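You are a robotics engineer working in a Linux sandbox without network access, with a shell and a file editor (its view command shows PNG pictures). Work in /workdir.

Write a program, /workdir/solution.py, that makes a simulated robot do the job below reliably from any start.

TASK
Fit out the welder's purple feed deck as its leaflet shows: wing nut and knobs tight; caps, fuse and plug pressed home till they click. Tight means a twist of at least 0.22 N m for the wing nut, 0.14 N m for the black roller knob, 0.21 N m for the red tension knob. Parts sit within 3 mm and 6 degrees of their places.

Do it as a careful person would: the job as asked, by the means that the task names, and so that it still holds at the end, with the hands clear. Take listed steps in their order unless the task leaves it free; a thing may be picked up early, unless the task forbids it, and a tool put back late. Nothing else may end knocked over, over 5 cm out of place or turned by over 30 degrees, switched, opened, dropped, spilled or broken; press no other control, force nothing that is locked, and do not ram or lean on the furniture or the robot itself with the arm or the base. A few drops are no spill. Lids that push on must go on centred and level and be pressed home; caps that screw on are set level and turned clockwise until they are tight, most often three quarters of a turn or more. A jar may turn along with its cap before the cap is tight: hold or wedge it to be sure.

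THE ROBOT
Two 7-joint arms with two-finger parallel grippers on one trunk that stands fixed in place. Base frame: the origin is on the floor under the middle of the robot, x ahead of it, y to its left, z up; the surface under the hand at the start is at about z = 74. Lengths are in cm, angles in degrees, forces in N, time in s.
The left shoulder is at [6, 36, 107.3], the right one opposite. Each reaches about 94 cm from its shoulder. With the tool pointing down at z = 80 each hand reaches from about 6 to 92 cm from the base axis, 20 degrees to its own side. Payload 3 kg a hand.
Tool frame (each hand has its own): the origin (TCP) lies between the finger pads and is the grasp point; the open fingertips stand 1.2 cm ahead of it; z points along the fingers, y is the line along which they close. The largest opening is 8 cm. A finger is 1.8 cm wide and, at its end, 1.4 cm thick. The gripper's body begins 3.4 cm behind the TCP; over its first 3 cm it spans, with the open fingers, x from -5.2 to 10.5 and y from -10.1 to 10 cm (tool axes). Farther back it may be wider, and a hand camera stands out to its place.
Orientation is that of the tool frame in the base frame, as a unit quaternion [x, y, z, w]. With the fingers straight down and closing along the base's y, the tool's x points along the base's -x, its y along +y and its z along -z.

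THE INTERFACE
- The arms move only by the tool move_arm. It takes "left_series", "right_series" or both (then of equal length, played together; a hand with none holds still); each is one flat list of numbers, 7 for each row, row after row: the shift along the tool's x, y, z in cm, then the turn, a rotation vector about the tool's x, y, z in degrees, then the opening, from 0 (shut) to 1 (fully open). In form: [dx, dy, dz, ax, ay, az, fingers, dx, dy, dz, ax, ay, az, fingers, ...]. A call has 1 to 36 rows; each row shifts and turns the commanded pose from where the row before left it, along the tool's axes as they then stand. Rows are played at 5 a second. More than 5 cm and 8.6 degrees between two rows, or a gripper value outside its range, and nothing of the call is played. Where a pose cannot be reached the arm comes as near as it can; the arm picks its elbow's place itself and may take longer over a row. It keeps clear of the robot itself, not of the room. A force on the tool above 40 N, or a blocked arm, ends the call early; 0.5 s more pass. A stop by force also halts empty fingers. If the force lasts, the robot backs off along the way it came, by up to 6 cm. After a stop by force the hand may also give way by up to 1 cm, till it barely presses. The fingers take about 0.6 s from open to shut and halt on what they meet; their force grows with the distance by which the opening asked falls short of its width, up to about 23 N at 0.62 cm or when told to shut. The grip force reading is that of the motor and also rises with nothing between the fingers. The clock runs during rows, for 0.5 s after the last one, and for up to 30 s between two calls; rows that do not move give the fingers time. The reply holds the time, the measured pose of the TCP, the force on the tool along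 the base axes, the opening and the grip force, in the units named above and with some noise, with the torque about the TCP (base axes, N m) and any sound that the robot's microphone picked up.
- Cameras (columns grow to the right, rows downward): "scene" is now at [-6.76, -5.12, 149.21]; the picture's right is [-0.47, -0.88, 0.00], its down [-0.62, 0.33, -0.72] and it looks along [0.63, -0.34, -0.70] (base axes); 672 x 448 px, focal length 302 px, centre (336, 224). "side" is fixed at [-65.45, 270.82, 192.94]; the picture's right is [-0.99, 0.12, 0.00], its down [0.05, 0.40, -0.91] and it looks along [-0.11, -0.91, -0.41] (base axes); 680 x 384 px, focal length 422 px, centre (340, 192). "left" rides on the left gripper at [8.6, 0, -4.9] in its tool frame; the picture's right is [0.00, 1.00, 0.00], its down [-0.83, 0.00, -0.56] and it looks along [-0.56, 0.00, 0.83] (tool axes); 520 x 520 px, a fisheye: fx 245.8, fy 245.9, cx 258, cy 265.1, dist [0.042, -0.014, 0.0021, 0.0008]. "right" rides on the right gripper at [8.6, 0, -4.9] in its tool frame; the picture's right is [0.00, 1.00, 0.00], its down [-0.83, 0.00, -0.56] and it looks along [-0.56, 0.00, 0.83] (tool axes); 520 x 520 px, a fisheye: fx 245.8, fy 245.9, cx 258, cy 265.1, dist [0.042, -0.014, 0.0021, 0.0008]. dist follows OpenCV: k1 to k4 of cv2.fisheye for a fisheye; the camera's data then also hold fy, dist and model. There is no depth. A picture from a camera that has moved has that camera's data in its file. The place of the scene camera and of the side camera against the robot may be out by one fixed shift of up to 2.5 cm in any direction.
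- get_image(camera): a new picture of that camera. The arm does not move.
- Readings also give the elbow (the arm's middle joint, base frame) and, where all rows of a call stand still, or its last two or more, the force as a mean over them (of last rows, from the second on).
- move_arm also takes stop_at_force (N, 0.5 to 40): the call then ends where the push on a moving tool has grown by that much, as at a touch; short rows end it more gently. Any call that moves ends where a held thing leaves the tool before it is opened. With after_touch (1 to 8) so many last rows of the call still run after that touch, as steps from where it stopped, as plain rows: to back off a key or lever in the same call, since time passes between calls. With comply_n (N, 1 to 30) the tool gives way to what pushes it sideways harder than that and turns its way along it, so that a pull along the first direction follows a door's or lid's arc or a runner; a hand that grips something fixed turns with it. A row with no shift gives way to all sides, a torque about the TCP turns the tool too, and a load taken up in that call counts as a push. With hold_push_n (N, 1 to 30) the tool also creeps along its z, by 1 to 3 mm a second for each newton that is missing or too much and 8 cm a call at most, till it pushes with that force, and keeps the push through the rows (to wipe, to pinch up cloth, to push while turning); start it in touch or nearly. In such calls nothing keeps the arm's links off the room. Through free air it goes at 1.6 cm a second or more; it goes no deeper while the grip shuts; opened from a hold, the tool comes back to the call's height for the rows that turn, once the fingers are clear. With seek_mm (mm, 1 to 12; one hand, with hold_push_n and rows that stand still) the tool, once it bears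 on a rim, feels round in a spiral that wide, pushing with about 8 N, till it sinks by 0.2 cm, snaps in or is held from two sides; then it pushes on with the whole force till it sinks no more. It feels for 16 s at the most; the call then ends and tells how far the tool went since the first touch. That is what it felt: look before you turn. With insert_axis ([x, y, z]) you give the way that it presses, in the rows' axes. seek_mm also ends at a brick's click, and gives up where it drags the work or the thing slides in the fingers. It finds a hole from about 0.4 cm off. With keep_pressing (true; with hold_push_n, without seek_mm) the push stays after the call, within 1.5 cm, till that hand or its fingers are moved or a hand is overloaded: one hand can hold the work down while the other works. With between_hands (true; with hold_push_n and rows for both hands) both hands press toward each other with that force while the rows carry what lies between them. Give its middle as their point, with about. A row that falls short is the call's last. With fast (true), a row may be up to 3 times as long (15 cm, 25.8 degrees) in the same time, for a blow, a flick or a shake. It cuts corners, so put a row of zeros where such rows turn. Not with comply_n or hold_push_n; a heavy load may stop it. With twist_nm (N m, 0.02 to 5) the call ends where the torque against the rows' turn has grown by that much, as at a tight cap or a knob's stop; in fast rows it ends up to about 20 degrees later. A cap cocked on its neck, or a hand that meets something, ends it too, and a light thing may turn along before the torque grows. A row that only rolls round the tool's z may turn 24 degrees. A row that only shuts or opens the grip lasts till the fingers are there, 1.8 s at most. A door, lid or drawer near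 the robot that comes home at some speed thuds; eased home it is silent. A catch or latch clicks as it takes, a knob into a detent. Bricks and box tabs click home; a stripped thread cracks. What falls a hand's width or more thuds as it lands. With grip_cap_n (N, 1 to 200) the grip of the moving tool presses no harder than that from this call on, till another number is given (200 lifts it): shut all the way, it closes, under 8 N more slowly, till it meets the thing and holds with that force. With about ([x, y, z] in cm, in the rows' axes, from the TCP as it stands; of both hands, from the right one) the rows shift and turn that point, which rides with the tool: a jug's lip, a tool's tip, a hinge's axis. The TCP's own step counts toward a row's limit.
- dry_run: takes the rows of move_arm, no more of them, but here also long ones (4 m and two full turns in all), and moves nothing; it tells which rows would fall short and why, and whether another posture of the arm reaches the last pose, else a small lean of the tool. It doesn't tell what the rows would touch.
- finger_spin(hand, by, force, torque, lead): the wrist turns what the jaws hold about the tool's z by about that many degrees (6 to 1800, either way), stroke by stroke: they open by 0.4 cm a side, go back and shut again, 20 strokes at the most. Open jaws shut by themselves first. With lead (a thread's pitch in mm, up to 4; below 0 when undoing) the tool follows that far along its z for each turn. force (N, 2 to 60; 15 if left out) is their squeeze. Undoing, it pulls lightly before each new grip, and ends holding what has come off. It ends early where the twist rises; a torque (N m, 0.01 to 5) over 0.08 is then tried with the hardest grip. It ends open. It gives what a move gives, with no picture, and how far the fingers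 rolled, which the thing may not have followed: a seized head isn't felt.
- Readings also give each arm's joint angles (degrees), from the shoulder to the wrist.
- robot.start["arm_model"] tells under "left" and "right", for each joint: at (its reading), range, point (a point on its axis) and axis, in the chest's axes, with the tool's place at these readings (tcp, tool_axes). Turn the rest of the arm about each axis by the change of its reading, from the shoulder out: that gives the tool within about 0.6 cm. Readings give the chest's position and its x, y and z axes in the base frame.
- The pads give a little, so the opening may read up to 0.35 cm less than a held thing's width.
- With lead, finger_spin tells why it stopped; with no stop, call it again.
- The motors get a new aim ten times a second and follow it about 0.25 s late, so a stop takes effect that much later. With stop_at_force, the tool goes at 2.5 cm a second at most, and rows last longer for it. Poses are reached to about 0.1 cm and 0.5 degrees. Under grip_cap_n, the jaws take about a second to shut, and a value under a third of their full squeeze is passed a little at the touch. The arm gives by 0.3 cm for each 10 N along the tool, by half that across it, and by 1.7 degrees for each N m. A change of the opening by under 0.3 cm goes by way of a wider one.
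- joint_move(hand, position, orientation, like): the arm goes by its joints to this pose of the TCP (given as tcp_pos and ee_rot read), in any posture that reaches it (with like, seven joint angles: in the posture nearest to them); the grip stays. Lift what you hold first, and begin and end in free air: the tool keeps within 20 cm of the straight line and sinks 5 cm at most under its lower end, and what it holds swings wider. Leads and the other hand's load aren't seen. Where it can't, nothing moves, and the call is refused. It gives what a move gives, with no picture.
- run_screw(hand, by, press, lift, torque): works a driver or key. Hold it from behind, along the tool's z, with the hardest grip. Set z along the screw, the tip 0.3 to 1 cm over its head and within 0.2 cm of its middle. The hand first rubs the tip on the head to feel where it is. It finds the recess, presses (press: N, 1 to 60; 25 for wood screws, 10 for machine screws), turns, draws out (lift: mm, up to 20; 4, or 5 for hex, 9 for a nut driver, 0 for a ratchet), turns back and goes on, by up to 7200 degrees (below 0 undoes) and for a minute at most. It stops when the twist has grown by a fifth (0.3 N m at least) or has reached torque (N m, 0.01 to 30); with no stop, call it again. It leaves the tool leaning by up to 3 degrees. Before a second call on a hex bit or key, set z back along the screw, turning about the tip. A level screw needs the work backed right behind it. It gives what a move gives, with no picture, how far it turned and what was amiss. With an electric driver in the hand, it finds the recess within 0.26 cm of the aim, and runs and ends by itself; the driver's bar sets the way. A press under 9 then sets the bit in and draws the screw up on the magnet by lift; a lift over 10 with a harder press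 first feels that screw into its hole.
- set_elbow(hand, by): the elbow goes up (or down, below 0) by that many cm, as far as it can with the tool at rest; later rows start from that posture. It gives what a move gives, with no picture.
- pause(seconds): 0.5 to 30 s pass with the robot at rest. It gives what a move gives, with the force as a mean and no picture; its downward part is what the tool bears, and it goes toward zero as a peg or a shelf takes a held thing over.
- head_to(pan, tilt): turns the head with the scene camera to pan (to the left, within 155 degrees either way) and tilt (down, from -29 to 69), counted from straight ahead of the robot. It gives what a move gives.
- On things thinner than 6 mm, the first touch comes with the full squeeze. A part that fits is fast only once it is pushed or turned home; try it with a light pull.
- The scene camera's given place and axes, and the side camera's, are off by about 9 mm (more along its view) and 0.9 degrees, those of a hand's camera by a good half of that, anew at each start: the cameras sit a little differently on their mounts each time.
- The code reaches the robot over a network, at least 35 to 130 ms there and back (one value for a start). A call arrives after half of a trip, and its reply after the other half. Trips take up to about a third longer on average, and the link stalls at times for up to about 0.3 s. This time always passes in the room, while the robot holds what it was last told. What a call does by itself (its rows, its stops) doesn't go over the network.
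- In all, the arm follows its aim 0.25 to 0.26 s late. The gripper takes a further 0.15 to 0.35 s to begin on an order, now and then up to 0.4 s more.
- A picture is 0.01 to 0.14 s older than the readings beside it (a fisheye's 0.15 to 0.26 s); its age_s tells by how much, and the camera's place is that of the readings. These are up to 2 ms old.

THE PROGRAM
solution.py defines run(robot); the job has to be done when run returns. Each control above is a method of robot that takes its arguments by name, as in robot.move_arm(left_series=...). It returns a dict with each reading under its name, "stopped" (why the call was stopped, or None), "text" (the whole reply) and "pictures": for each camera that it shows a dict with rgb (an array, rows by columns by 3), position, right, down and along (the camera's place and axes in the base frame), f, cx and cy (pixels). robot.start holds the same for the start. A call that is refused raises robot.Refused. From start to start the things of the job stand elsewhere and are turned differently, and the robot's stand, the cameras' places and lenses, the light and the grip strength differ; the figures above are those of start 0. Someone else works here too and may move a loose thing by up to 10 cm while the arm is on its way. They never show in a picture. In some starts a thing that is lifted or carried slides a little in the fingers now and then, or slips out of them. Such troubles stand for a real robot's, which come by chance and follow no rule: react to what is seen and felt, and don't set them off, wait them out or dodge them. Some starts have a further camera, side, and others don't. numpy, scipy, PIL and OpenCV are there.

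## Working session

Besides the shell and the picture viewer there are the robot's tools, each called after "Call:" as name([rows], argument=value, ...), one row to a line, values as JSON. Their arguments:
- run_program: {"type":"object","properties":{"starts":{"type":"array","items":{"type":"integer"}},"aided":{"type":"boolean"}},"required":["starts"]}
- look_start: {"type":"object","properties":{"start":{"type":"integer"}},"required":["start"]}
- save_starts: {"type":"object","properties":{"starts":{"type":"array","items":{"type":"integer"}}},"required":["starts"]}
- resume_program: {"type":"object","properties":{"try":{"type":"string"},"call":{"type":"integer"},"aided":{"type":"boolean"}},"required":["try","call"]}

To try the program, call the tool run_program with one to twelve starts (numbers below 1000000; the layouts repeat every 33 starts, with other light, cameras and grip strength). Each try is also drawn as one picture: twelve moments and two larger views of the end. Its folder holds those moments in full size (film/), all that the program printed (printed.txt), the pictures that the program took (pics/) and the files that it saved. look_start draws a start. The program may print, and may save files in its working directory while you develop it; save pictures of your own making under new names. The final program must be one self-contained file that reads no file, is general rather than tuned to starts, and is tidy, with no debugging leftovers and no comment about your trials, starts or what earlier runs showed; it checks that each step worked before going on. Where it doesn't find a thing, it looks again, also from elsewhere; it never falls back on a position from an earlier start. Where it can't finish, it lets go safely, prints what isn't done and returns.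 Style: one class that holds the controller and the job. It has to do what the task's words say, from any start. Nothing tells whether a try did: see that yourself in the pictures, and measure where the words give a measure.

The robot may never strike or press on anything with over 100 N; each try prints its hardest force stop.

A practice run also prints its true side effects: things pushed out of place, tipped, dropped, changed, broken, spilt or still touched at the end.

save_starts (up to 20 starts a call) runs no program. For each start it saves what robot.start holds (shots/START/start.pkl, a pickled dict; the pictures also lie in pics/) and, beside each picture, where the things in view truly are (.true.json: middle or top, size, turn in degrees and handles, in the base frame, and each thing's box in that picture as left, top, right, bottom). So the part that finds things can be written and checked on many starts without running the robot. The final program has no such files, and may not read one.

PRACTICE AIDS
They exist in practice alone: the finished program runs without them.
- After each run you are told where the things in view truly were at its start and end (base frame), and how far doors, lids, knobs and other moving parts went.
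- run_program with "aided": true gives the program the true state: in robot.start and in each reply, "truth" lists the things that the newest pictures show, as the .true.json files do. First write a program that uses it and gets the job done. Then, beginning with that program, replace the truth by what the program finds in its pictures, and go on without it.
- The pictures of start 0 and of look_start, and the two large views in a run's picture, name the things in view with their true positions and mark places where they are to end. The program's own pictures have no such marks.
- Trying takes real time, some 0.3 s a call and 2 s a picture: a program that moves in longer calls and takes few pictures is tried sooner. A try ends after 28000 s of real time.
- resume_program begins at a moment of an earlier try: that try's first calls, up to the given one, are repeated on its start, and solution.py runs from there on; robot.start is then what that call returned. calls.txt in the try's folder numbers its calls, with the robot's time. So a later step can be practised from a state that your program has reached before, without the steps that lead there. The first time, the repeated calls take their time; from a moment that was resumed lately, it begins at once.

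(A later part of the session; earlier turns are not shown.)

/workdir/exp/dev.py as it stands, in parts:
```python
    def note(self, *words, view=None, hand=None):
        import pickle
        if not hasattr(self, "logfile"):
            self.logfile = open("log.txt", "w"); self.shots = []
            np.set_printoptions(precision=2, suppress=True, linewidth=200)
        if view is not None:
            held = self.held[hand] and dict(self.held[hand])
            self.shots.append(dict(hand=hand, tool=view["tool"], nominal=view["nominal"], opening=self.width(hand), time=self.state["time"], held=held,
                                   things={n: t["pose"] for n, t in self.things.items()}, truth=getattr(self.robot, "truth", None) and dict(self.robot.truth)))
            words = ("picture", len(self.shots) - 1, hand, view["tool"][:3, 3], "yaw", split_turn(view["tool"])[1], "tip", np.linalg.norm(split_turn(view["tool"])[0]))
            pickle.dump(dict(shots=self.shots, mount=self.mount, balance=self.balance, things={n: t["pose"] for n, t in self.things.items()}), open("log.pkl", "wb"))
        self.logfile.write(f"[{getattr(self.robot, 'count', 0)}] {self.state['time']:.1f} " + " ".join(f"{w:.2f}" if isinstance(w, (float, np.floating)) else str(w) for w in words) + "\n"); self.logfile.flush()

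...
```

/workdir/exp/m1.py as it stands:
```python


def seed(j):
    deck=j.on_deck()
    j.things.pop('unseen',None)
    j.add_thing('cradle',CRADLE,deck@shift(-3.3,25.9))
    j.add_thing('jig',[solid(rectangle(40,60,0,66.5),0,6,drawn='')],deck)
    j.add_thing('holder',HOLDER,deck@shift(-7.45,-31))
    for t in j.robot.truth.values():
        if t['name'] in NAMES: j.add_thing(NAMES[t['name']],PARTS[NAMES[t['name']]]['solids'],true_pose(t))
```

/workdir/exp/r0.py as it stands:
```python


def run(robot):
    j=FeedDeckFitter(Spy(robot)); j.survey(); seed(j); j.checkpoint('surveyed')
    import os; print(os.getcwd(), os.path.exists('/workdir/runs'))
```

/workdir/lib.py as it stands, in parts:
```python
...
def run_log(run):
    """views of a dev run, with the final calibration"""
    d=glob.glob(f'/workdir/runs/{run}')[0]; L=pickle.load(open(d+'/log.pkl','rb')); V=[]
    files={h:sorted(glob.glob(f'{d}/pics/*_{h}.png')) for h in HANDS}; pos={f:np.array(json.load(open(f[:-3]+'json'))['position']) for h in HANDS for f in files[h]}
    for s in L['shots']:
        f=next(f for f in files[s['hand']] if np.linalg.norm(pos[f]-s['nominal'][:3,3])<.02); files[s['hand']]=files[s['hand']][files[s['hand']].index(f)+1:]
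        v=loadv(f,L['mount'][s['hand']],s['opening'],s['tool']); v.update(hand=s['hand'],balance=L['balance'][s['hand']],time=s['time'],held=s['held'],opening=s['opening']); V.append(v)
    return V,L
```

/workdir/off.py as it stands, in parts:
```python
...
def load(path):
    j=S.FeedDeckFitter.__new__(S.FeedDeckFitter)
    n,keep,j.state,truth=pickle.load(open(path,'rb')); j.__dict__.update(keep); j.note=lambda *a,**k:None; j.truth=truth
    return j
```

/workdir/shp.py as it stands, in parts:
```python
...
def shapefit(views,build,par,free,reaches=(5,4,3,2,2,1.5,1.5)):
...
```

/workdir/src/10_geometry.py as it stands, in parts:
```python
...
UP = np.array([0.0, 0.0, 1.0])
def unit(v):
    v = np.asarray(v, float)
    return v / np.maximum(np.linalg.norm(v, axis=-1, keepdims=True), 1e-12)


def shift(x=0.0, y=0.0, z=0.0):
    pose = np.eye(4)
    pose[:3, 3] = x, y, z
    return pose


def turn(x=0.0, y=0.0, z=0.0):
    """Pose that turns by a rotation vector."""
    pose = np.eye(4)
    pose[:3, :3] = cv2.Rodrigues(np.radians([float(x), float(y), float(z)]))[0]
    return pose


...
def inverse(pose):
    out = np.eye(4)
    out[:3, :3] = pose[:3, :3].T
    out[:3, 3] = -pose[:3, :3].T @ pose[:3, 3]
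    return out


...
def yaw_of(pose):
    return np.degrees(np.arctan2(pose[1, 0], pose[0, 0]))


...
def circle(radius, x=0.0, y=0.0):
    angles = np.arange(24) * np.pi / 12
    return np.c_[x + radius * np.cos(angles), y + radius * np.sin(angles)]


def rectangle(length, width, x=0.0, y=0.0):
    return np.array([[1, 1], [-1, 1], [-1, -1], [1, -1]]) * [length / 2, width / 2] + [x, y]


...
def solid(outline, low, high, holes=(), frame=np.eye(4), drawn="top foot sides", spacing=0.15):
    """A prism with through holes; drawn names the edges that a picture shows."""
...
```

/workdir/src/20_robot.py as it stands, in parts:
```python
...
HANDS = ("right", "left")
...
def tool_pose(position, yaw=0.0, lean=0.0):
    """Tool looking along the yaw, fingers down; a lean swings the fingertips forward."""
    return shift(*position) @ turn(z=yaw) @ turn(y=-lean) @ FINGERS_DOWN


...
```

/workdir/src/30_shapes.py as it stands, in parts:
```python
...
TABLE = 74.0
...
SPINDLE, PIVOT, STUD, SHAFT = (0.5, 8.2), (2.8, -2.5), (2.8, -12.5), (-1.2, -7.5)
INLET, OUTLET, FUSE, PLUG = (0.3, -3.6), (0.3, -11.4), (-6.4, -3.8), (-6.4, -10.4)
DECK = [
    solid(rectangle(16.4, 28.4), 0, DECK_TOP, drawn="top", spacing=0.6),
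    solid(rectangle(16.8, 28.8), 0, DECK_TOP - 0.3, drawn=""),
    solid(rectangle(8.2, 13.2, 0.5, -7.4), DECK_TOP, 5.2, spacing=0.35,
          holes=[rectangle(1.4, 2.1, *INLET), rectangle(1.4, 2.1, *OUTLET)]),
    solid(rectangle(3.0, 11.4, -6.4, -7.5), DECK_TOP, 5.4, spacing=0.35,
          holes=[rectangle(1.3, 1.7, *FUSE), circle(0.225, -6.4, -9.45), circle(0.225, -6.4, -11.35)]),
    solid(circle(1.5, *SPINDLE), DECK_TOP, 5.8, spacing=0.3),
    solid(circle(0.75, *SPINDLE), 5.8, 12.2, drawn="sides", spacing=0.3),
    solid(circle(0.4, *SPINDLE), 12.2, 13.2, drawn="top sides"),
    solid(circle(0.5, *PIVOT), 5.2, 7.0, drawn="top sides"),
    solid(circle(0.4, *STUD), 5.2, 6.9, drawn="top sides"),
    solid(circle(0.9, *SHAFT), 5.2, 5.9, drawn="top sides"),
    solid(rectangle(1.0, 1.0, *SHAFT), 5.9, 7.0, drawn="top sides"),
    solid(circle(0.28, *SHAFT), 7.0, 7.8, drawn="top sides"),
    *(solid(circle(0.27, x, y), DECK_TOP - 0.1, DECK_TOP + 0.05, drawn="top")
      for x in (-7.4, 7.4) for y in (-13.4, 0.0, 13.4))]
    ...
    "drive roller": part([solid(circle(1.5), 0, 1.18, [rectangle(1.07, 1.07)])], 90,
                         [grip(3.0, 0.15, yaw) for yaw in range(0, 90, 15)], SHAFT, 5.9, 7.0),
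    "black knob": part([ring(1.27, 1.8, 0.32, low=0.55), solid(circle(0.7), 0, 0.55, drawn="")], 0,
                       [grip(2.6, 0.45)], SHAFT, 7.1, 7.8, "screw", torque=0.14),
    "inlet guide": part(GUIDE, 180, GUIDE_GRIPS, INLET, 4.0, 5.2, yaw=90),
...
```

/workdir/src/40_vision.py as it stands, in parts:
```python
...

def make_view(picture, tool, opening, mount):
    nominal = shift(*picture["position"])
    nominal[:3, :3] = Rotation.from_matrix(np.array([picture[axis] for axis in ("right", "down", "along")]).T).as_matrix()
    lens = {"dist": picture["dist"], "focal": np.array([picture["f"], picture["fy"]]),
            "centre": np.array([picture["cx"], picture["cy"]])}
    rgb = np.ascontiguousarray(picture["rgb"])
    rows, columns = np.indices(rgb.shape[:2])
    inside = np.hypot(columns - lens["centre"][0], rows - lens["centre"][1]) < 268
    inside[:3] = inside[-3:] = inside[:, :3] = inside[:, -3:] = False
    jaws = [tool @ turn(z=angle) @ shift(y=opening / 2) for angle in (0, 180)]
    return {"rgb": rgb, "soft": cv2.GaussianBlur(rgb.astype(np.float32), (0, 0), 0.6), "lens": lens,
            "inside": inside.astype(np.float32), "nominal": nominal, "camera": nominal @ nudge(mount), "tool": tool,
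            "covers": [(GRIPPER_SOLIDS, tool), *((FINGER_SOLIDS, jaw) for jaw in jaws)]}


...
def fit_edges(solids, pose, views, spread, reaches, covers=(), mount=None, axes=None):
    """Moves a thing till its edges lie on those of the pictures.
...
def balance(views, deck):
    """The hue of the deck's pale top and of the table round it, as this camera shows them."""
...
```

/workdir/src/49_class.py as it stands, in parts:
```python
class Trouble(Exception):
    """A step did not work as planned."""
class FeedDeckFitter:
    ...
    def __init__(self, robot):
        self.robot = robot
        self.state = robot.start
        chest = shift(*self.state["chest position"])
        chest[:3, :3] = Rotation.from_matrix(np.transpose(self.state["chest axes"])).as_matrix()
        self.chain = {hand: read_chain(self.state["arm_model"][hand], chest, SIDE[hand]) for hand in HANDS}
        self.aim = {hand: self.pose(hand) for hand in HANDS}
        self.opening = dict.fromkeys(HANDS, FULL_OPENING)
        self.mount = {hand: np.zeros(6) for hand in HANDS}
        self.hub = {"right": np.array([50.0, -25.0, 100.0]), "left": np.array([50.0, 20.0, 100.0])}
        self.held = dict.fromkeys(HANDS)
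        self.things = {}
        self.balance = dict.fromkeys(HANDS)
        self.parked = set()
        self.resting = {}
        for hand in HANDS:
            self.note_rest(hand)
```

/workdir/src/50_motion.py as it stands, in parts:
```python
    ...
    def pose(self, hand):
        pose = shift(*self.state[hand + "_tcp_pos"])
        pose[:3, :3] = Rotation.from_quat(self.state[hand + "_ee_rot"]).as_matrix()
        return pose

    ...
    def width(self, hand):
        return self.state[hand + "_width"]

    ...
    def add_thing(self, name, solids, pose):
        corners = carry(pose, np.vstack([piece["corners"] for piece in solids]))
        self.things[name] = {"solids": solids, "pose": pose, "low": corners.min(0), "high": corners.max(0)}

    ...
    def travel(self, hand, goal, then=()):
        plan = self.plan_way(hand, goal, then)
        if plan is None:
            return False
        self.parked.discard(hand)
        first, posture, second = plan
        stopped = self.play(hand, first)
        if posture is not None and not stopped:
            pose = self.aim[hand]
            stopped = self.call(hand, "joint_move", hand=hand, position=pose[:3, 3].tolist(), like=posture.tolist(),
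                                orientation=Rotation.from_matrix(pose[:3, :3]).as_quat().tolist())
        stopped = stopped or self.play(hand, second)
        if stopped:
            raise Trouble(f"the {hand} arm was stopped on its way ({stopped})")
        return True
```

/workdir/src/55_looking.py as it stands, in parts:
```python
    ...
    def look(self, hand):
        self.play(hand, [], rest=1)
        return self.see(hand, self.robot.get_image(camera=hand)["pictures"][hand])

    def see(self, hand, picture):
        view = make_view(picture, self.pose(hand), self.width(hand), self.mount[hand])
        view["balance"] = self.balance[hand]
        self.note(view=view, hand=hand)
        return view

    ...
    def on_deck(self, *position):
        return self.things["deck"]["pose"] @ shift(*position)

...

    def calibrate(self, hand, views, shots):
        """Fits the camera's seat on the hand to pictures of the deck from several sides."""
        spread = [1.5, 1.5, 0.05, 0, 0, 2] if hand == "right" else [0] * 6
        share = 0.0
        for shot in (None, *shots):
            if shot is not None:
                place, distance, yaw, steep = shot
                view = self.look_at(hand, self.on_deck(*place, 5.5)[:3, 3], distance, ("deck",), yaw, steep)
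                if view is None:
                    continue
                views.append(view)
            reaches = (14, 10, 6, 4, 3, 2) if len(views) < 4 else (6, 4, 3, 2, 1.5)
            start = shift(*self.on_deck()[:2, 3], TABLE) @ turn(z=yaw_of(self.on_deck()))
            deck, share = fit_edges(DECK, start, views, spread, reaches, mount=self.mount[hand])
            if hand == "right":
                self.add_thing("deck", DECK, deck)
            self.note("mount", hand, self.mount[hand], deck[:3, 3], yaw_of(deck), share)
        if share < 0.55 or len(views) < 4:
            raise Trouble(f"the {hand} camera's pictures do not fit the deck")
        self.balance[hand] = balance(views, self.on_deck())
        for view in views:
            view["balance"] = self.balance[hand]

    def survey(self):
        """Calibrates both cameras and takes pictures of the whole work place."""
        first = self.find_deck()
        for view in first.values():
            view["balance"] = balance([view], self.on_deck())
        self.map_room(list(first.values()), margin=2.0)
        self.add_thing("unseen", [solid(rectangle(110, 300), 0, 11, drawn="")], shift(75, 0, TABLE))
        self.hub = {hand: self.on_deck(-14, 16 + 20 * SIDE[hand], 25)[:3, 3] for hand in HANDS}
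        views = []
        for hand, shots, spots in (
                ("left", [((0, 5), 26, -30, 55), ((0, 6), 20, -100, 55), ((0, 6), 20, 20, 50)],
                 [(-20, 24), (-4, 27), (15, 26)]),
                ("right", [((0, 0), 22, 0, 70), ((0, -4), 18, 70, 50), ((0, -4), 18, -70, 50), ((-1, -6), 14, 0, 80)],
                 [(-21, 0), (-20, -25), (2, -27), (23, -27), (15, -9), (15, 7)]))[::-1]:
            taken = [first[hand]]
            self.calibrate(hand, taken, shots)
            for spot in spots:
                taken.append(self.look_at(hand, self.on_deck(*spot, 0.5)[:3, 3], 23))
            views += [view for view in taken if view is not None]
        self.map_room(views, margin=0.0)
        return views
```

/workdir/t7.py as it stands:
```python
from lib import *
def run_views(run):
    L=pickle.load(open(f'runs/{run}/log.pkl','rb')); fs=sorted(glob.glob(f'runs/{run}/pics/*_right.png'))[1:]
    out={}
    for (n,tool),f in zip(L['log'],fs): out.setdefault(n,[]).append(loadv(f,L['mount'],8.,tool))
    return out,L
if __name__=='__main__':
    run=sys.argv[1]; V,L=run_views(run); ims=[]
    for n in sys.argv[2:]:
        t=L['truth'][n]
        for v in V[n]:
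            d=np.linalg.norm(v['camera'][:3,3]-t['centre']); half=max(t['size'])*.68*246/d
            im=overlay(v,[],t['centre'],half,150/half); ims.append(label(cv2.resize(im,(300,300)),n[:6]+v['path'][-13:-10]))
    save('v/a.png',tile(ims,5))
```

```bash
cd /workdir; cat > t17.py <<'E'
from lib import *
from shp import shapefit
ALL=[]
for s,c in ((5,(59.7,-21)),(13,(59.7,-16)),(16,(69.7,-21))):
    V,L=run_log(f'017_start{s}')
    W=[v for v in V[2:] if v['hand']=='right']; m=np.zeros(6); d=shift(*c,74)
    for k in range(2): d,sh=fit_edges(DECK,d,W,[1,1,.1*k,0,0,1],(16,12,8,6,4,3,2,1.5) if k==0 else (2,1.5,1.5),mount=m)
    for v in W:
        v['camera']=inverse(d)@v['camera']; v['covers']=[(a,inverse(d)@b) for a,b in v['covers']]; v['s']=s
    ALL+=W
pickle.dump(ALL,open('deckviews.pkl','wb'))
E
python3 t17.py; cat > t18.py <<'E'
from lib import *
from shp import shapefit
import shp
ALL=pickle.load(open('deckviews.pkl','rb'))
B=dict(X=0,Y=0,Z=0,yaw=0)
def go(name,build,par,cover=()):
    for grp in ((5,13,16),(5,),(13,),(16,)):
        W=[dict(v,covers=v['covers']+[(cover,np.eye(4))]) for v in ALL if v['s'] in grp]
        print(name,grp,end=' '); shapefit(W,build,dict(B,**par),list(par),(2,2,1.5,1.5,1.5))
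sp=[solid(circle(0.72, *SPINDLE), 5.8, 12.2)]
go('pivot',lambda g:[solid(circle(g.r,g.x,g.y),5.2,g.h,drawn='top sides',spacing=.08)],dict(x=2.8,y=-2.5,r=.5,h=7.0))
go('stud',lambda g:[solid(circle(g.r,g.x,g.y),5.2,g.h,drawn='top sides',spacing=.08)],dict(x=2.8,y=-12.5,r=.4,h=6.9))
go('shaft',lambda g:[solid(circle(g.r0,g.x,g.y),5.2,g.h0,drawn='top sides',spacing=.08),solid(rectangle(g.w,g.w,g.x,g.y),g.h0,g.h1,drawn='top sides',spacing=.08),solid(circle(g.r,g.x,g.y),g.h1,g.h,drawn='top sides',spacing=.08)],dict(x=-1.2,y=-7.5,r0=.9,h0=5.9,w=1.,h1=7.,r=.28,h=7.8))
go('spindle',lambda g:[solid(circle(g.r0,g.x,g.y),4,g.h0,spacing=.1),solid(circle(g.w,g.x,g.y),g.h0,g.h1,drawn='top sides',spacing=.1),solid(circle(g.r,g.x,g.y),g.h1,g.h,drawn='top sides',spacing=.08)],dict(x=.5,y=8.2,r0=1.5,h0=5.8,w=.75,h1=12.2,r=.4,h=13.2))
go('guides',lambda g:[solid(rectangle(g.L,g.W,g.px,g.py),4,g.h,[rectangle(g.a,g.b,g.x,g.y),rectangle(g.a,g.b,g.x2,g.y2)],spacing=.1,drawn='top')],dict(L=8.2,W=13.2,px=.5,py=-7.4,h=5.2,a=1.4,b=2.1,x=.3,y=-3.6,x2=.3,y2=-11.4),DECK[4:12])
go('sockets',lambda g:[solid(rectangle(g.L,g.W,g.px,g.py),4,g.h,[rectangle(g.a,g.b,g.x,g.y),circle(g.r,g.x2,g.y2-g.d),circle(g.r,g.x2,g.y2+g.d)],spacing=.1,drawn='top')],dict(L=3,W=11.4,px=-6.4,py=-7.5,h=5.4,a=1.3,b=1.7,x=-6.4,y=-3.8,x2=-6.4,y2=-10.4,d=.95,r=.225),DECK[4:12])
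go('top',lambda g:[solid(rectangle(g.L,g.W,g.px,g.py),0,g.h,spacing=.4,drawn='top')],dict(L=16.4,W=28.4,px=0,py=0,h=4),DECK[2:12])
go('screws',lambda g:[solid(circle(g.r,g.px+x*g.a,g.py+y*g.b),3.9,g.h,drawn='top') for x in (-1,1) for y in (-1,0,1)],dict(a=7.4,b=13.4,px=0,py=0,h=4.05,r=.27),DECK[2:12])
E
python3 t18.py 2>&1 | cut -c1-260
```

```text
pivot (5, 13, 16) n 2930 / 3237 res [0.293 0.542 0.983] {'x': 2.81, 'y': -2.5, 'r': 0.5, 'h': 6.99}
pivot (5,) n 955 / 1079 res [0.291 0.526 0.912] {'x': 2.81, 'y': -2.49, 'r': 0.5, 'h': 6.98}
pivot (13,) n 988 / 1066 res [0.273 0.508 0.904] {'x': 2.82, 'y': -2.5, 'r': 0.5, 'h': 6.99}
pivot (16,) n 967 / 1079 res [0.28  0.56  1.029] {'x': 2.81, 'y': -2.5, 'r': 0.5, 'h': 6.99}
stud (5, 13, 16) n 2414 / 2701 res [0.282 0.55  0.902] {'x': 2.81, 'y': -12.51, 'r': 0.4, 'h': 6.89}
stud (5,) n 697 / 803 res [0.282 0.531 0.894] {'x': 2.82, 'y': -12.51, 'r': 0.4, 'h': 6.91}
stud (13,) n 852 / 923 res [0.293 0.542 0.9  ] {'x': 2.81, 'y': -12.51, 'r': 0.4, 'h': 6.88}
stud (16,) n 830 / 923 res [0.285 0.566 0.849] {'x': 2.81, 'y': -12.52, 'r': 0.4, 'h': 6.87}
shaft (5, 13, 16) n 7175 / 7623 res [0.301 0.61  1.067] {'x': -1.19, 'y': -7.5, 'r0': 0.91, 'h0': 5.93, 'w': 1.02, 'h1': 7.05, 'r': 0.27, 'h': 7.8}
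shaft (5,) n 2383 / 2539 res [0.287 0.59  1.063] {'x': -1.2, 'y': -7.5, 'r0': 0.92, 'h0': 5.94, 'w': 1.02, 'h1': 7.04, 'r': 0.26, 'h': 7.81}
shaft (13,) n 2418 / 2574 res [0.298 0.632 1.145] {'x': -1.19, 'y': -7.5, 'r0': 0.91, 'h0': 5.93, 'w': 1.02, 'h1': 7.06, 'r': 0.27, 'h': 7.79}
shaft (16,) n 2391 / 2543 res [0.289 0.584 1.026] {'x': -1.19, 'y': -7.5, 'r0': 0.91, 'h0': 5.93, 'w': 1.01, 'h1': 7.03, 'r': 0.27, 'h': 7.8}
spindle (5, 13, 16) n 10870 / 11475 res [0.271 0.561 0.95 ] {'x': 0.5, 'y': 8.22, 'r0': 1.47, 'h0': 5.76, 'w': 0.72, 'h1': 12.12, 'r': 0.39, 'h': 13.12}
spindle (5,) n 3533 / 3721 res [0.259 0.536 0.939] {'x': 0.5, 'y': 8.22, 'r0': 1.47, 'h0': 5.74, 'w': 0.72, 'h1': 12.1, 'r': 0.39, 'h': 13.12}
spindle (13,) n 3795 / 3995 res [0.247 0.537 0.901] {'x': 0.5, 'y': 8.22, 'r0': 1.48, 'h0': 5.75, 'w': 0.72, 'h1': 12.13, 'r': 0.38, 'h': 13.12}
spindle (16,) n 3541 / 3755 res [0.284 0.559 0.969] {'x': 0.5, 'y': 8.21, 'r0': 1.47, 'h0': 5.78, 'w': 0.72, 'h1': 12.13, 'r': 0.38, 'h': 13.14}
guides (5, 13, 16) n 18601 / 20551 res [0.237 0.431 0.681] {'L': 8.18, 'W': 13.19, 'px': 0.49, 'py': -7.4, 'h': 5.19, 'a': 1.35, 'b': 2.06, 'x': 0.3, 'y': -3.59, 'x2': 0.31, 'y2': -11.4}
guides (5,) n 5980 / 6786 res [0.222 0.428 0.732] {'L': 8.18, 'W': 13.19, 'px': 0.49, 'py': -7.41, 'h': 5.19, 'a': 1.36, 'b': 2.05, 'x': 0.3, 'y': -3.59, 'x2': 0.31, 'y2': -11.4}
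guides (13,) n 6401 / 6877 res [0.219 0.4   0.597] {'L': 8.18, 'W': 13.2, 'px': 0.49, 'py': -7.41, 'h': 5.19, 'a': 1.34, 'b': 2.06, 'x': 0.3, 'y': -3.59, 'x2': 0.31, 'y2': -11.4}
guides (16,) n 6244 / 6920 res [0.258 0.446 0.697] {'L': 8.18, 'W': 13.18, 'px': 0.5, 'py': -7.39, 'h': 5.18, 'a': 1.33, 'b': 2.06, 'x': 0.29, 'y': -3.58, 'x2': 0.3, 'y2': -11.39}
sockets (5, 13, 16) n 13261 / 13855 res [0.237 0.445 0.754] {'L': 2.98, 'W': 11.37, 'px': -6.4, 'py': -7.49, 'h': 5.41, 'a': 1.26, 'b': 1.66, 'x': -6.41, 'y': -3.79, 'x2': -6.41, 'y2': -10.39, 'd': 0.95, 'r': 0.21}
sockets (5,) n 4261 / 4521 res [0.248 0.496 0.865] {'L': 2.99, 'W': 11.37, 'px': -6.41, 'py': -7.49, 'h': 5.4, 'a': 1.26, 'b': 1.65, 'x': -6.41, 'y': -3.79, 'x2': -6.41, 'y2': -10.39, 'd': 0.95, 'r': 0.2}
sockets (13,) n 4500 / 4643 res [0.217 0.417 0.697] {'L': 2.97, 'W': 11.39, 'px': -6.4, 'py': -7.49, 'h': 5.41, 'a': 1.27, 'b': 1.66, 'x': -6.41, 'y': -3.78, 'x2': -6.41, 'y2': -10.39, 'd': 0.95, 'r': 0.21}
sockets (16,) n 4479 / 4665 res [0.228 0.432 0.721] {'L': 2.98, 'W': 11.37, 'px': -6.41, 'py': -7.49, 'h': 5.4, 'a': 1.26, 'b': 1.66, 'x': -6.41, 'y': -3.79, 'x2': -6.41, 'y2': -10.39, 'd': 0.95, 'r': 0.21}
top (5, 13, 16) n 5772 / 5800 res [0.205 0.349 0.505] {'L': 16.41, 'W': 28.44, 'px': -0.0, 'py': 0.01, 'h': 4.0}
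top (5,) n 1866 / 1876 res [0.203 0.358 0.503] {'L': 16.41, 'W': 28.45, 'px': -0.0, 'py': 0.01, 'h': 4.0}
top (13,) n 1954 / 1959 res [0.192 0.329 0.509] {'L': 16.41, 'W': 28.44, 'px': -0.0, 'py': 0.01, 'h': 3.99}
top (16,) n 1958 / 1967 res [0.2   0.349 0.505] {'L': 16.41, 'W': 28.41, 'px': -0.0, 'py': 0.02, 'h': 4.01}
screws (5, 13, 16) n 2078 / 2087 res [0.191 0.327 0.481] {'a': 7.4, 'b': 13.41, 'px': 0.0, 'py': 0.01, 'h': 4.02, 'r': 0.27}
screws (5,) n 673 / 677 res [0.205 0.319 0.47 ] {'a': 7.4, 'b': 13.41, 'px': 0.01, 'py': 0.01, 'h': 4.02, 'r': 0.26}
screws (13,) n 708 / 710 res [0.172 0.284 0.428] {'a': 7.41, 'b': 13.41, 'px': 0.0, 'py': 0.01, 'h': 4.02, 'r': 0.27}
screws (16,) n 696 / 700 res [0.204 0.349 0.48 ] {'a': 7.4, 'b': 13.4, 'px': 0.0, 'py': 0.01, 'h': 4.03, 'r': 0.27}
```

```bash
cd /workdir; python3 - <<'E'
p='src/30_shapes.py'; s=open(p).read()
s=s.replace("holes=[rectangle(1.4, 2.1, *INLET), rectangle(1.4, 2.1, *OUTLET)]","holes=[rectangle(1.36, 2.06, *INLET), rectangle(1.36, 2.06, *OUTLET)]")
s=s.replace("rectangle(1.3, 1.7, *FUSE), circle(0.225, -6.4, -9.45), circle(0.225, -6.4, -11.35)","rectangle(1.26, 1.66, *FUSE), circle(0.21, -6.4, -9.45), circle(0.21, -6.4, -11.35)")
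s=s.replace("solid(circle(0.9, *SHAFT), 5.2, 5.9,","solid(circle(0.9, *SHAFT), 5.2, 5.95,").replace("*SHAFT), 5.9, 7.0, drawn","*SHAFT), 5.95, 7.05, drawn").replace("*SHAFT), 7.0, 7.8","*SHAFT), 7.05, 7.8")
s=s.replace("solid(circle(0.75, *SPINDLE), 5.8, 12.2,","solid(circle(0.73, *SPINDLE), 5.8, 12.15,").replace("*SPINDLE), 12.2, 13.2, drawn","*SPINDLE), 12.15, 13.15, drawn")
s=s.replace("DECK_TOP + 0.05","DECK_TOP + 0.02")
s=s.replace("SHAFT, 5.9, 7.0)","SHAFT, 6.0, 7.05)").replace("SHAFT, 7.1, 7.8","SHAFT, 7.2, 7.8")
open(p,'w').write(s)
p='src/49_class.py'; s=open(p).read()
s=s.replace('''        self.aim = {hand''','''        self.offset = {hand: np.zeros(3) for hand in HANDS}
        self.aim = {hand''')
open(p,'w').write(s)
p='src/50_motion.py'; s=open(p).read()
s=s.replace('''pose = shift(*self.state[hand + "_tcp_pos"])''','''pose = shift(*self.state[hand + "_tcp_pos"] + self.offset[hand])''')
s=s.replace("position=pose[:3, 3].tolist(), like=posture.tolist(),\n                                orientation=","position=(pose[:3, 3] - self.offset[hand]).tolist(),\n                                like=posture.tolist(), orientation=")
open(p,'w').write(s)
p='src/40_vision.py'; s=open(p).read()
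s=s.replace('''def make_view(picture, tool, opening, mount):
    nominal = shift(*picture["position"])''','''def make_view(picture, tool, opening, mount, offset=np.zeros(3)):
    nominal = shift(*picture["position"] + offset)''')
open(p,'w').write(s)
p='src/55_looking.py'; s=open(p).read()
s=s.replace("self.width(hand), self.mount[hand])","self.width(hand), self.mount[hand], self.offset[hand])")
a=s.index("    def calibrate"); b=s.index("    def survey")
s=s[:a]+'''    def calibrate(self, hand, views, shots):
        """Fits the camera's seat on the hand to pictures of the deck from all sides. The right hand's pictures
        place the deck; the left arm's readings are then shifted to agree with them."""
        deck, share = self.on_deck(), 0.0
        for shot in (None, *shots):
            if shot is not None:
                place, yaw, lean = shot
                tool = self.on_deck() @ tool_pose(place, yaw, lean)
                inward = unit((self.chain[hand]["points"][0] - tool[:3, 3]) * [1, 1, 0])
                if not any(self.go(hand, shift(*(back * inward + 0.4 * back * UP)) @ tool) for back in range(0, 21, 4)):
                    continue
                views.append(self.look(hand))
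            reaches = (14, 10, 6, 4, 3, 2) if len(views) < 4 else (6, 4, 3, 2, 1.5)
            start, spread = (deck, [1.5, 1.5, 0.02, 0, 0, 2]) if hand == "right" else (self.on_deck(), [0.1, 0.1, 0.02, 0, 0, 0])
            deck, share = fit_edges(DECK, shift(*start[:2, 3], TABLE) @ turn(z=yaw_of(start)), views, spread, reaches,
                                    mount=self.mount[hand])
            if hand == "right":
                self.add_thing("deck", DECK, deck)
            self.note("mount", hand, self.mount[hand], deck[:3, 3], yaw_of(deck), share)
        if share < 0.55 or len(views) < 4:
            raise Trouble(f"the {hand} camera's pictures do not fit the deck")
        self.offset[hand] = (self.on_deck() - deck)[:3, 3]
        self.aim[hand] = shift(*self.offset[hand]) @ self.aim[hand]
        for view in views:
            view["camera"] = shift(*self.offset[hand]) @ view["camera"]
        self.balance[hand] = balance(views, self.on_deck())
        for view in views:
            view["balance"] = self.balance[hand]

'''+s[b:]
s=s.replace('''[((0, 5), 26, -30, 55), ((0, 6), 20, -100, 55), ((0, 6), 20, 20, 50)]''','''[((0, 6, 19), yaw, 0) for yaw in (-90, 0, 90, 180)] + [((0, 5, 18), -40, 30)]''')
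s=s.replace('''[((0, 0), 22, 0, 70), ((0, -4), 18, 70, 50), ((0, -4), 18, -70, 50), ((-1, -6), 14, 0, 80)]''','''[((0, 0, 19), 0, 20), *(((-1, -6, 14), yaw, 0) for yaw in (-90, 0, 90, 180))]''')
s=s.replace("solid(rectangle(110, 300), 0, 11, drawn","solid(rectangle(110, 300), 0, 10.6, drawn")
open(p,'w').write(s)
p='exp/dev.py'; s=open(p).read()
s=s.replace("nominal=view[\"nominal\"],","nominal=shift(*-self.offset[hand])@view[\"nominal\"],").replace("mount=self.mount, balance","mount=self.mount, offset=self.offset, balance")
open(p,'w').write(s)
p='lib.py'; s=open(p).read()
s=s.replace("v.update(hand=s['hand'],","v['camera']=shift(*L.get('offset',{}).get(s['hand'],np.zeros(3)))@v['camera']; v.update(things=s.get('things'),truth=s.get('truth'),hand=s['hand'],")
open(p,'w').write(s)
E
./build.sh exp/dev.py exp/m1.py exp/r0.py
```

```text
(no output)
```

Call:
run_program(starts=[13,2,18,29], aided=true)

```text
start 13: the program ran to its end; ended at 105 s after 65 calls; force stops 0; side effects: none; picture: runs/018_start13/film.png
truly, at the start (base frame, cm): brake washer middle [53.2, 13.5, 75.5], turned -90.0 degrees; blue wire spool middle [59.3, 9.5, 79.5], turned -90.0 degrees; spool washer middle [53.1, 5.9, 75.5], turned -94.0 degrees; spool collar middle [67.2, 4.9, 74.7], turned -48.0 degrees; drive roller middle [47.3, -34.9, 74.6], turned 157.0 degrees; inlet guide middle [47.1, -16.5, 75.6], turned -42.0 degrees; outlet guide middle [72.8, -35.9, 75.6], turned -117.0 degrees; pressure arm middle [64.8, -46.5, 75.3], turned 108.0 degrees; idler bearing middle [50.9, -51.7, 74.4], turned 101.0 degrees; wing nut middle [73.7, 4.7, 75.2], turned -27.0 degrees; black roller knob middle [41.7, -21.7, 74.9], turned 96.0 degrees; yellow bearing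 cap middle [54.2, -39.2, 74.6], turned 65.0 degrees; green pivot cap middle [70.9, -41.7, 74.6], turned 169.0 degrees; red tension knob middle [73.3, -46.9, 75.3], turned -126.0 degrees; orange fuse middle [74.9, -42.0, 75.3], turned -129.0 degrees; polarity plug middle [37.1, -37.7, 75.8], turned -56.0 degrees
truly, at the end (base frame, cm): brake washer middle [53.2, 13.5, 75.5], turned -90.0 degrees; blue wire spool middle [59.3, 9.5, 79.5], turned -90.0 degrees; spool washer middle [53.1, 5.9, 75.5], turned -94.0 degrees; spool collar middle [67.2, 4.9, 74.7], turned -48.0 degrees; drive roller middle [47.3, -34.9, 74.6], turned 157.0 degrees; inlet guide middle [47.1, -16.5, 75.6], turned -42.0 degrees; outlet guide middle [72.8, -35.9, 75.6], turned -117.0 degrees; pressure arm middle [64.8, -46.5, 75.3], turned 108.0 degrees; idler bearing middle [50.9, -51.7, 74.4], turned 101.0 degrees; wing nut middle [73.7, 4.7, 75.2], turned -27.0 degrees; black roller knob middle [41.7, -21.7, 74.9], turned 96.0 degrees; yellow bearing cap middle [54.2, -39.2, 74.6], turned 65.0 degrees; green pivot cap middle [70.9, -41.7, 74.6], turned 169.0 degrees; red tension knob middle [73.3, -46.9, 75.3], turned -126.0 degrees; orange fuse middle [74.9, -42.0, 75.3], turned -129.0 degrees; polarity plug middle [37.1, -37.7, 75.8], turned -56.0 degrees
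/workdir/runs/018_start13 True

start 2: the program ran to its end; ended at 122 s after 65 calls; force stops 0; side effects: none; picture: runs/018_start2/film.png
truly, at the start (base frame, cm): brake washer middle [68.2, 8.5, 75.5], turned -90.0 degrees; blue wire spool middle [74.3, 4.5, 79.5], turned -90.0 degrees; spool washer middle [67.9, 2.3, 75.5], turned -86.0 degrees; spool collar middle [89.2, -14.0, 74.7], turned 138.0 degrees; drive roller middle [88.8, -40.0, 74.6], turned 89.0 degrees; inlet guide middle [76.2, -38.2, 75.6], turned 178.0 degrees; outlet guide middle [72.7, -50.9, 75.6], turned 34.0 degrees; pressure arm middle [62.0, -51.0, 75.3], turned 109.0 degrees; idler bearing middle [84.6, -44.5, 74.4], turned 176.0 degrees; wing nut middle [53.2, -19.0, 75.2], turned -101.0 degrees; black roller knob middle [89.9, -29.1, 74.9], turned -57.0 degrees; yellow bearing cap middle [53.7, -27.2, 74.6], turned -174.0 degrees; green pivot cap middle [69.5, -44.5, 74.6], turned 120.0 degrees; red tension knob middle [78.1, -42.3, 75.3], turned -115.0 degrees; orange fuse middle [82.9, -48.9, 75.3], turned -79.0 degrees; polarity plug middle [61.4, -18.5, 75.8], turned -121.0 degrees
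truly, at the end (base frame, cm): brake washer middle [68.2, 8.5, 75.5], turned -90.0 degrees; blue wire spool middle [74.3, 4.5, 79.5], turned -90.0 degrees; spool washer middle [67.9, 2.3, 75.5], turned -86.0 degrees; spool collar middle [89.2, -14.0, 74.7], turned 138.0 degrees; drive roller middle [88.8, -40.0, 74.6], turned 89.0 degrees; inlet guide middle [76.2, -38.2, 75.6], turned 178.0 degrees; outlet guide middle [72.7, -50.9, 75.6], turned 34.0 degrees; pressure arm middle [62.0, -51.0, 75.3], turned 109.0 degrees; idler bearing middle [84.6, -44.5, 74.4], turned 176.0 degrees; wing nut middle [53.2, -19.0, 75.2], turned -101.0 degrees; black roller knob middle [89.9, -29.1, 74.9], turned -57.0 degrees; yellow bearing cap middle [53.7, -27.2, 74.6], turned -174.0 degrees; green pivot cap middle [69.5, -44.5, 74.6], turned 120.0 degrees; red tension knob middle [78.1, -42.3, 75.3], turned -115.0 degrees; orange fuse middle [82.9, -48.9, 75.3], turned -79.0 degrees; polarity plug middle [61.4, -18.5, 75.8], turned -121.0 degrees
/workdir/runs/018_start2 True

start 18: the program ran to its end; ended at 115 s after 64 calls; force stops 0; side effects: none; picture: runs/018_start18/film.png
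truly, at the start (base frame, cm): brake washer middle [53.2, -1.5, 75.5], turned -90.0 degrees; blue wire spool middle [59.3, -5.5, 79.5], turned -90.0 degrees; spool washer middle [52.8, -7.4, 75.5], turned -87.0 degrees; spool collar middle [73.3, -17.8, 74.7], turned -56.0 degrees; drive roller middle [43.7, -42.7, 74.6], turned 137.0 degrees; inlet guide middle [92.5, -55.2, 75.6], turned 11.0 degrees; outlet guide middle [55.2, -55.0, 75.6], turned 78.0 degrees; pressure arm middle [74.2, -34.9, 75.3], turned 85.0 degrees; idler bearing middle [60.8, -61.7, 74.4], turned -122.0 degrees; wing nut middle [70.6, -11.4, 75.2], turned -85.0 degrees; black roller knob middle [38.7, -52.3, 74.9], turned -15.0 degrees; yellow bearing cap middle [62.1, -56.6, 74.6], turned 141.0 degrees; green pivot cap middle [65.3, -49.1, 74.6], turned 175.0 degrees; red tension knob middle [69.5, -64.6, 75.3], turned 67.0 degrees; orange fuse middle [59.5, -50.8, 75.3], turned -153.0 degrees; polarity plug middle [40.9, -57.9, 75.8], turned 18.0 degrees
truly, at the end (base frame, cm): brake washer middle [53.2, -1.5, 75.5], turned -90.0 degrees; blue wire spool middle [59.3, -5.5, 79.5], turned -90.0 degrees; spool washer middle [52.8, -7.4, 75.5], turned -87.0 degrees; spool collar middle [73.3, -17.8, 74.7], turned -56.0 degrees; drive roller middle [43.7, -42.7, 74.6], turned 137.0 degrees; inlet guide middle [92.5, -55.2, 75.6], turned 11.0 degrees; outlet guide middle [55.2, -55.0, 75.6], turned 78.0 degrees; pressure arm middle [74.2, -34.9, 75.3], turned 85.0 degrees; idler bearing middle [60.8, -61.7, 74.4], turned -122.0 degrees; wing nut middle [70.6, -11.4, 75.2], turned -85.0 degrees; black roller knob middle [38.7, -52.3, 74.9], turned -15.0 degrees; green pivot cap middle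 [65.3, -49.1, 74.6], turned 175.0 degrees; red tension knob middle [69.5, -64.6, 75.3], turned 67.0 degrees; orange fuse middle [59.5, -50.8, 75.3], turned -153.0 degrees; polarity plug middle [40.9, -57.9, 75.8], turned 18.0 degrees; corner gusset middle [67.3, 11.8, 75.6], turned -90.0 degrees
/workdir/runs/018_start18 True

start 29: the program ran to its end; ended at 116 s after 65 calls; force stops 0; side effects: none; picture: runs/018_start29/film.png
truly, at the start (base frame, cm): brake washer middle [63.2, 13.5, 75.5], turned -90.0 degrees; blue wire spool middle [69.3, 9.5, 79.5], turned -90.0 degrees; spool washer middle [63.2, 6.0, 75.5], turned -90.0 degrees; spool collar middle [50.6, -1.9, 74.7], turned 57.0 degrees; drive roller middle [82.8, -24.7, 74.6], turned 38.0 degrees; inlet guide middle [77.9, -37.9, 75.6], turned -60.0 degrees; outlet guide middle [80.4, -43.9, 75.6], turned 77.0 degrees; pressure arm middle [49.0, -37.5, 75.3], turned 85.0 degrees; idler bearing middle [83.3, -7.5, 74.4], turned -179.0 degrees; wing nut middle [82.8, 0.3, 75.2], turned 41.0 degrees; black roller knob middle [76.6, -51.9, 74.9], turned 41.0 degrees; yellow bearing cap middle [83.2, -18.0, 74.6], turned 170.0 degrees; green pivot cap middle [68.5, -45.0, 74.6], turned 174.0 degrees; red tension knob middle [58.2, -36.1, 75.3], turned -31.0 degrees; orange fuse middle [71.1, -49.6, 75.3], turned -74.0 degrees; polarity plug middle [74.9, -42.9, 75.8], turned -40.0 degrees
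truly, at the end (base frame, cm): brake washer middle [63.2, 13.5, 75.5], turned -90.0 degrees; blue wire spool middle [69.3, 9.5, 79.5], turned -90.0 degrees; spool washer middle [63.2, 6.0, 75.5], turned -90.0 degrees; spool collar middle [50.6, -1.9, 74.7], turned 57.0 degrees; drive roller middle [82.8, -24.7, 74.6], turned 38.0 degrees; inlet guide middle [77.9, -37.9, 75.6], turned -60.0 degrees; outlet guide middle [80.4, -43.9, 75.6], turned 77.0 degrees; pressure arm middle [49.0, -37.5, 75.3], turned 85.0 degrees; idler bearing middle [83.3, -7.5, 74.4], turned -179.0 degrees; wing nut middle [82.8, 0.3, 75.2], turned 41.0 degrees; black roller knob middle [76.6, -51.9, 74.9], turned 41.0 degrees; green pivot cap middle [68.5, -45.0, 74.6], turned 174.0 degrees; red tension knob middle [58.2, -36.1, 75.3], turned -31.0 degrees; orange fuse middle [71.1, -49.6, 75.3], turned -74.0 degrees; polarity plug middle [74.9, -42.9, 75.8], turned -40.0 degrees; corner gusset middle [77.3, 26.8, 75.6], turned -90.0 degrees
/workdir/runs/018_start29 True
```

```bash
cd /workdir; for d in runs/018*; do echo $d; grep -E "mount|leaflet|CHECK" $d/log.txt | awk '/mount right/{r=$0} /mount left/{l=$0} /leaflet|CHECK/{x[n++]=$0} END{print r; print l; for(i=n-3;i<n;i++)print x[i]}'; grep -c picture $d/log.txt; done
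```

```text
runs/018_start13
[18] 29.0 mount right [-0.03 -0.79 -0.38 -0.25 -0.28 -0.3 ] [ 59.73 -15.97  74.01] -0.02 0.86
[55] 92.1 mount left [ 0.07 -0.28  0.59 -0.08  0.07 -0.41] [ 59.57 -15.94  74.04] -0.02 0.88
[65] 105.0 leaflet [24.27 73.36] 0.03 0.77 edge 18.40
[65] 105.0 leaflet [19.9   8.17] -3.30 0.77 edge 18.40
[65] 105.0 CHECKPOINT surveyed
21
runs/018_start18
[16] 27.1 mount right [-0.54 -0.3   0.19 -0.37  0.3   0.29] [ 59.69 -30.96  74.  ] 0.06 0.84
[55] 103.1 mount left [ 0.31 -0.26 -1.33  0.14  0.71 -0.4 ] [ 59.81 -30.97  74.02] 0.06 0.85
[64] 115.2 leaflet [24.26 73.17] 0.08 0.80 edge 18.40
[64] 115.2 leaflet [22.46  3.6 ] -0.78 0.79 edge 18.40
[64] 115.2 CHECKPOINT surveyed
21
runs/018_start2
[16] 27.3 mount right [-0.36  0.04 -0.69  0.59  0.41 -0.26] [ 74.67 -21.    74.  ] -0.01 0.83
[55] 104.6 mount left [ 0.92  0.06 -0.16 -0.59  0.43  0.16] [ 74.84 -20.92  74.02] -0.01 0.77
[65] 121.9 leaflet [21.52 -1.07] -3.57 0.75 edge 18.20
[65] 121.9 leaflet [24.37 73.1 ] -0.07 0.75 edge 18.20
[65] 121.9 CHECKPOINT surveyed
21
runs/018_start29
[18] 30.6 mount right [-0.13  0.25  0.55  0.05  0.13 -0.53] [ 69.72 -15.97  74.  ] 0.03 0.88
[55] 101.4 mount left [ 0.63  0.21  0.15 -0.17  0.29  0.33] [ 69.59 -15.93  74.03] 0.03 0.88
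[65] 115.5 leaflet [24.22 73.11] 0.25 0.80 edge 18.40
[65] 115.5 leaflet [19.82 -3.93] -7.43 0.76 edge 18.40
[65] 115.5 CHECKPOINT surveyed
21
```

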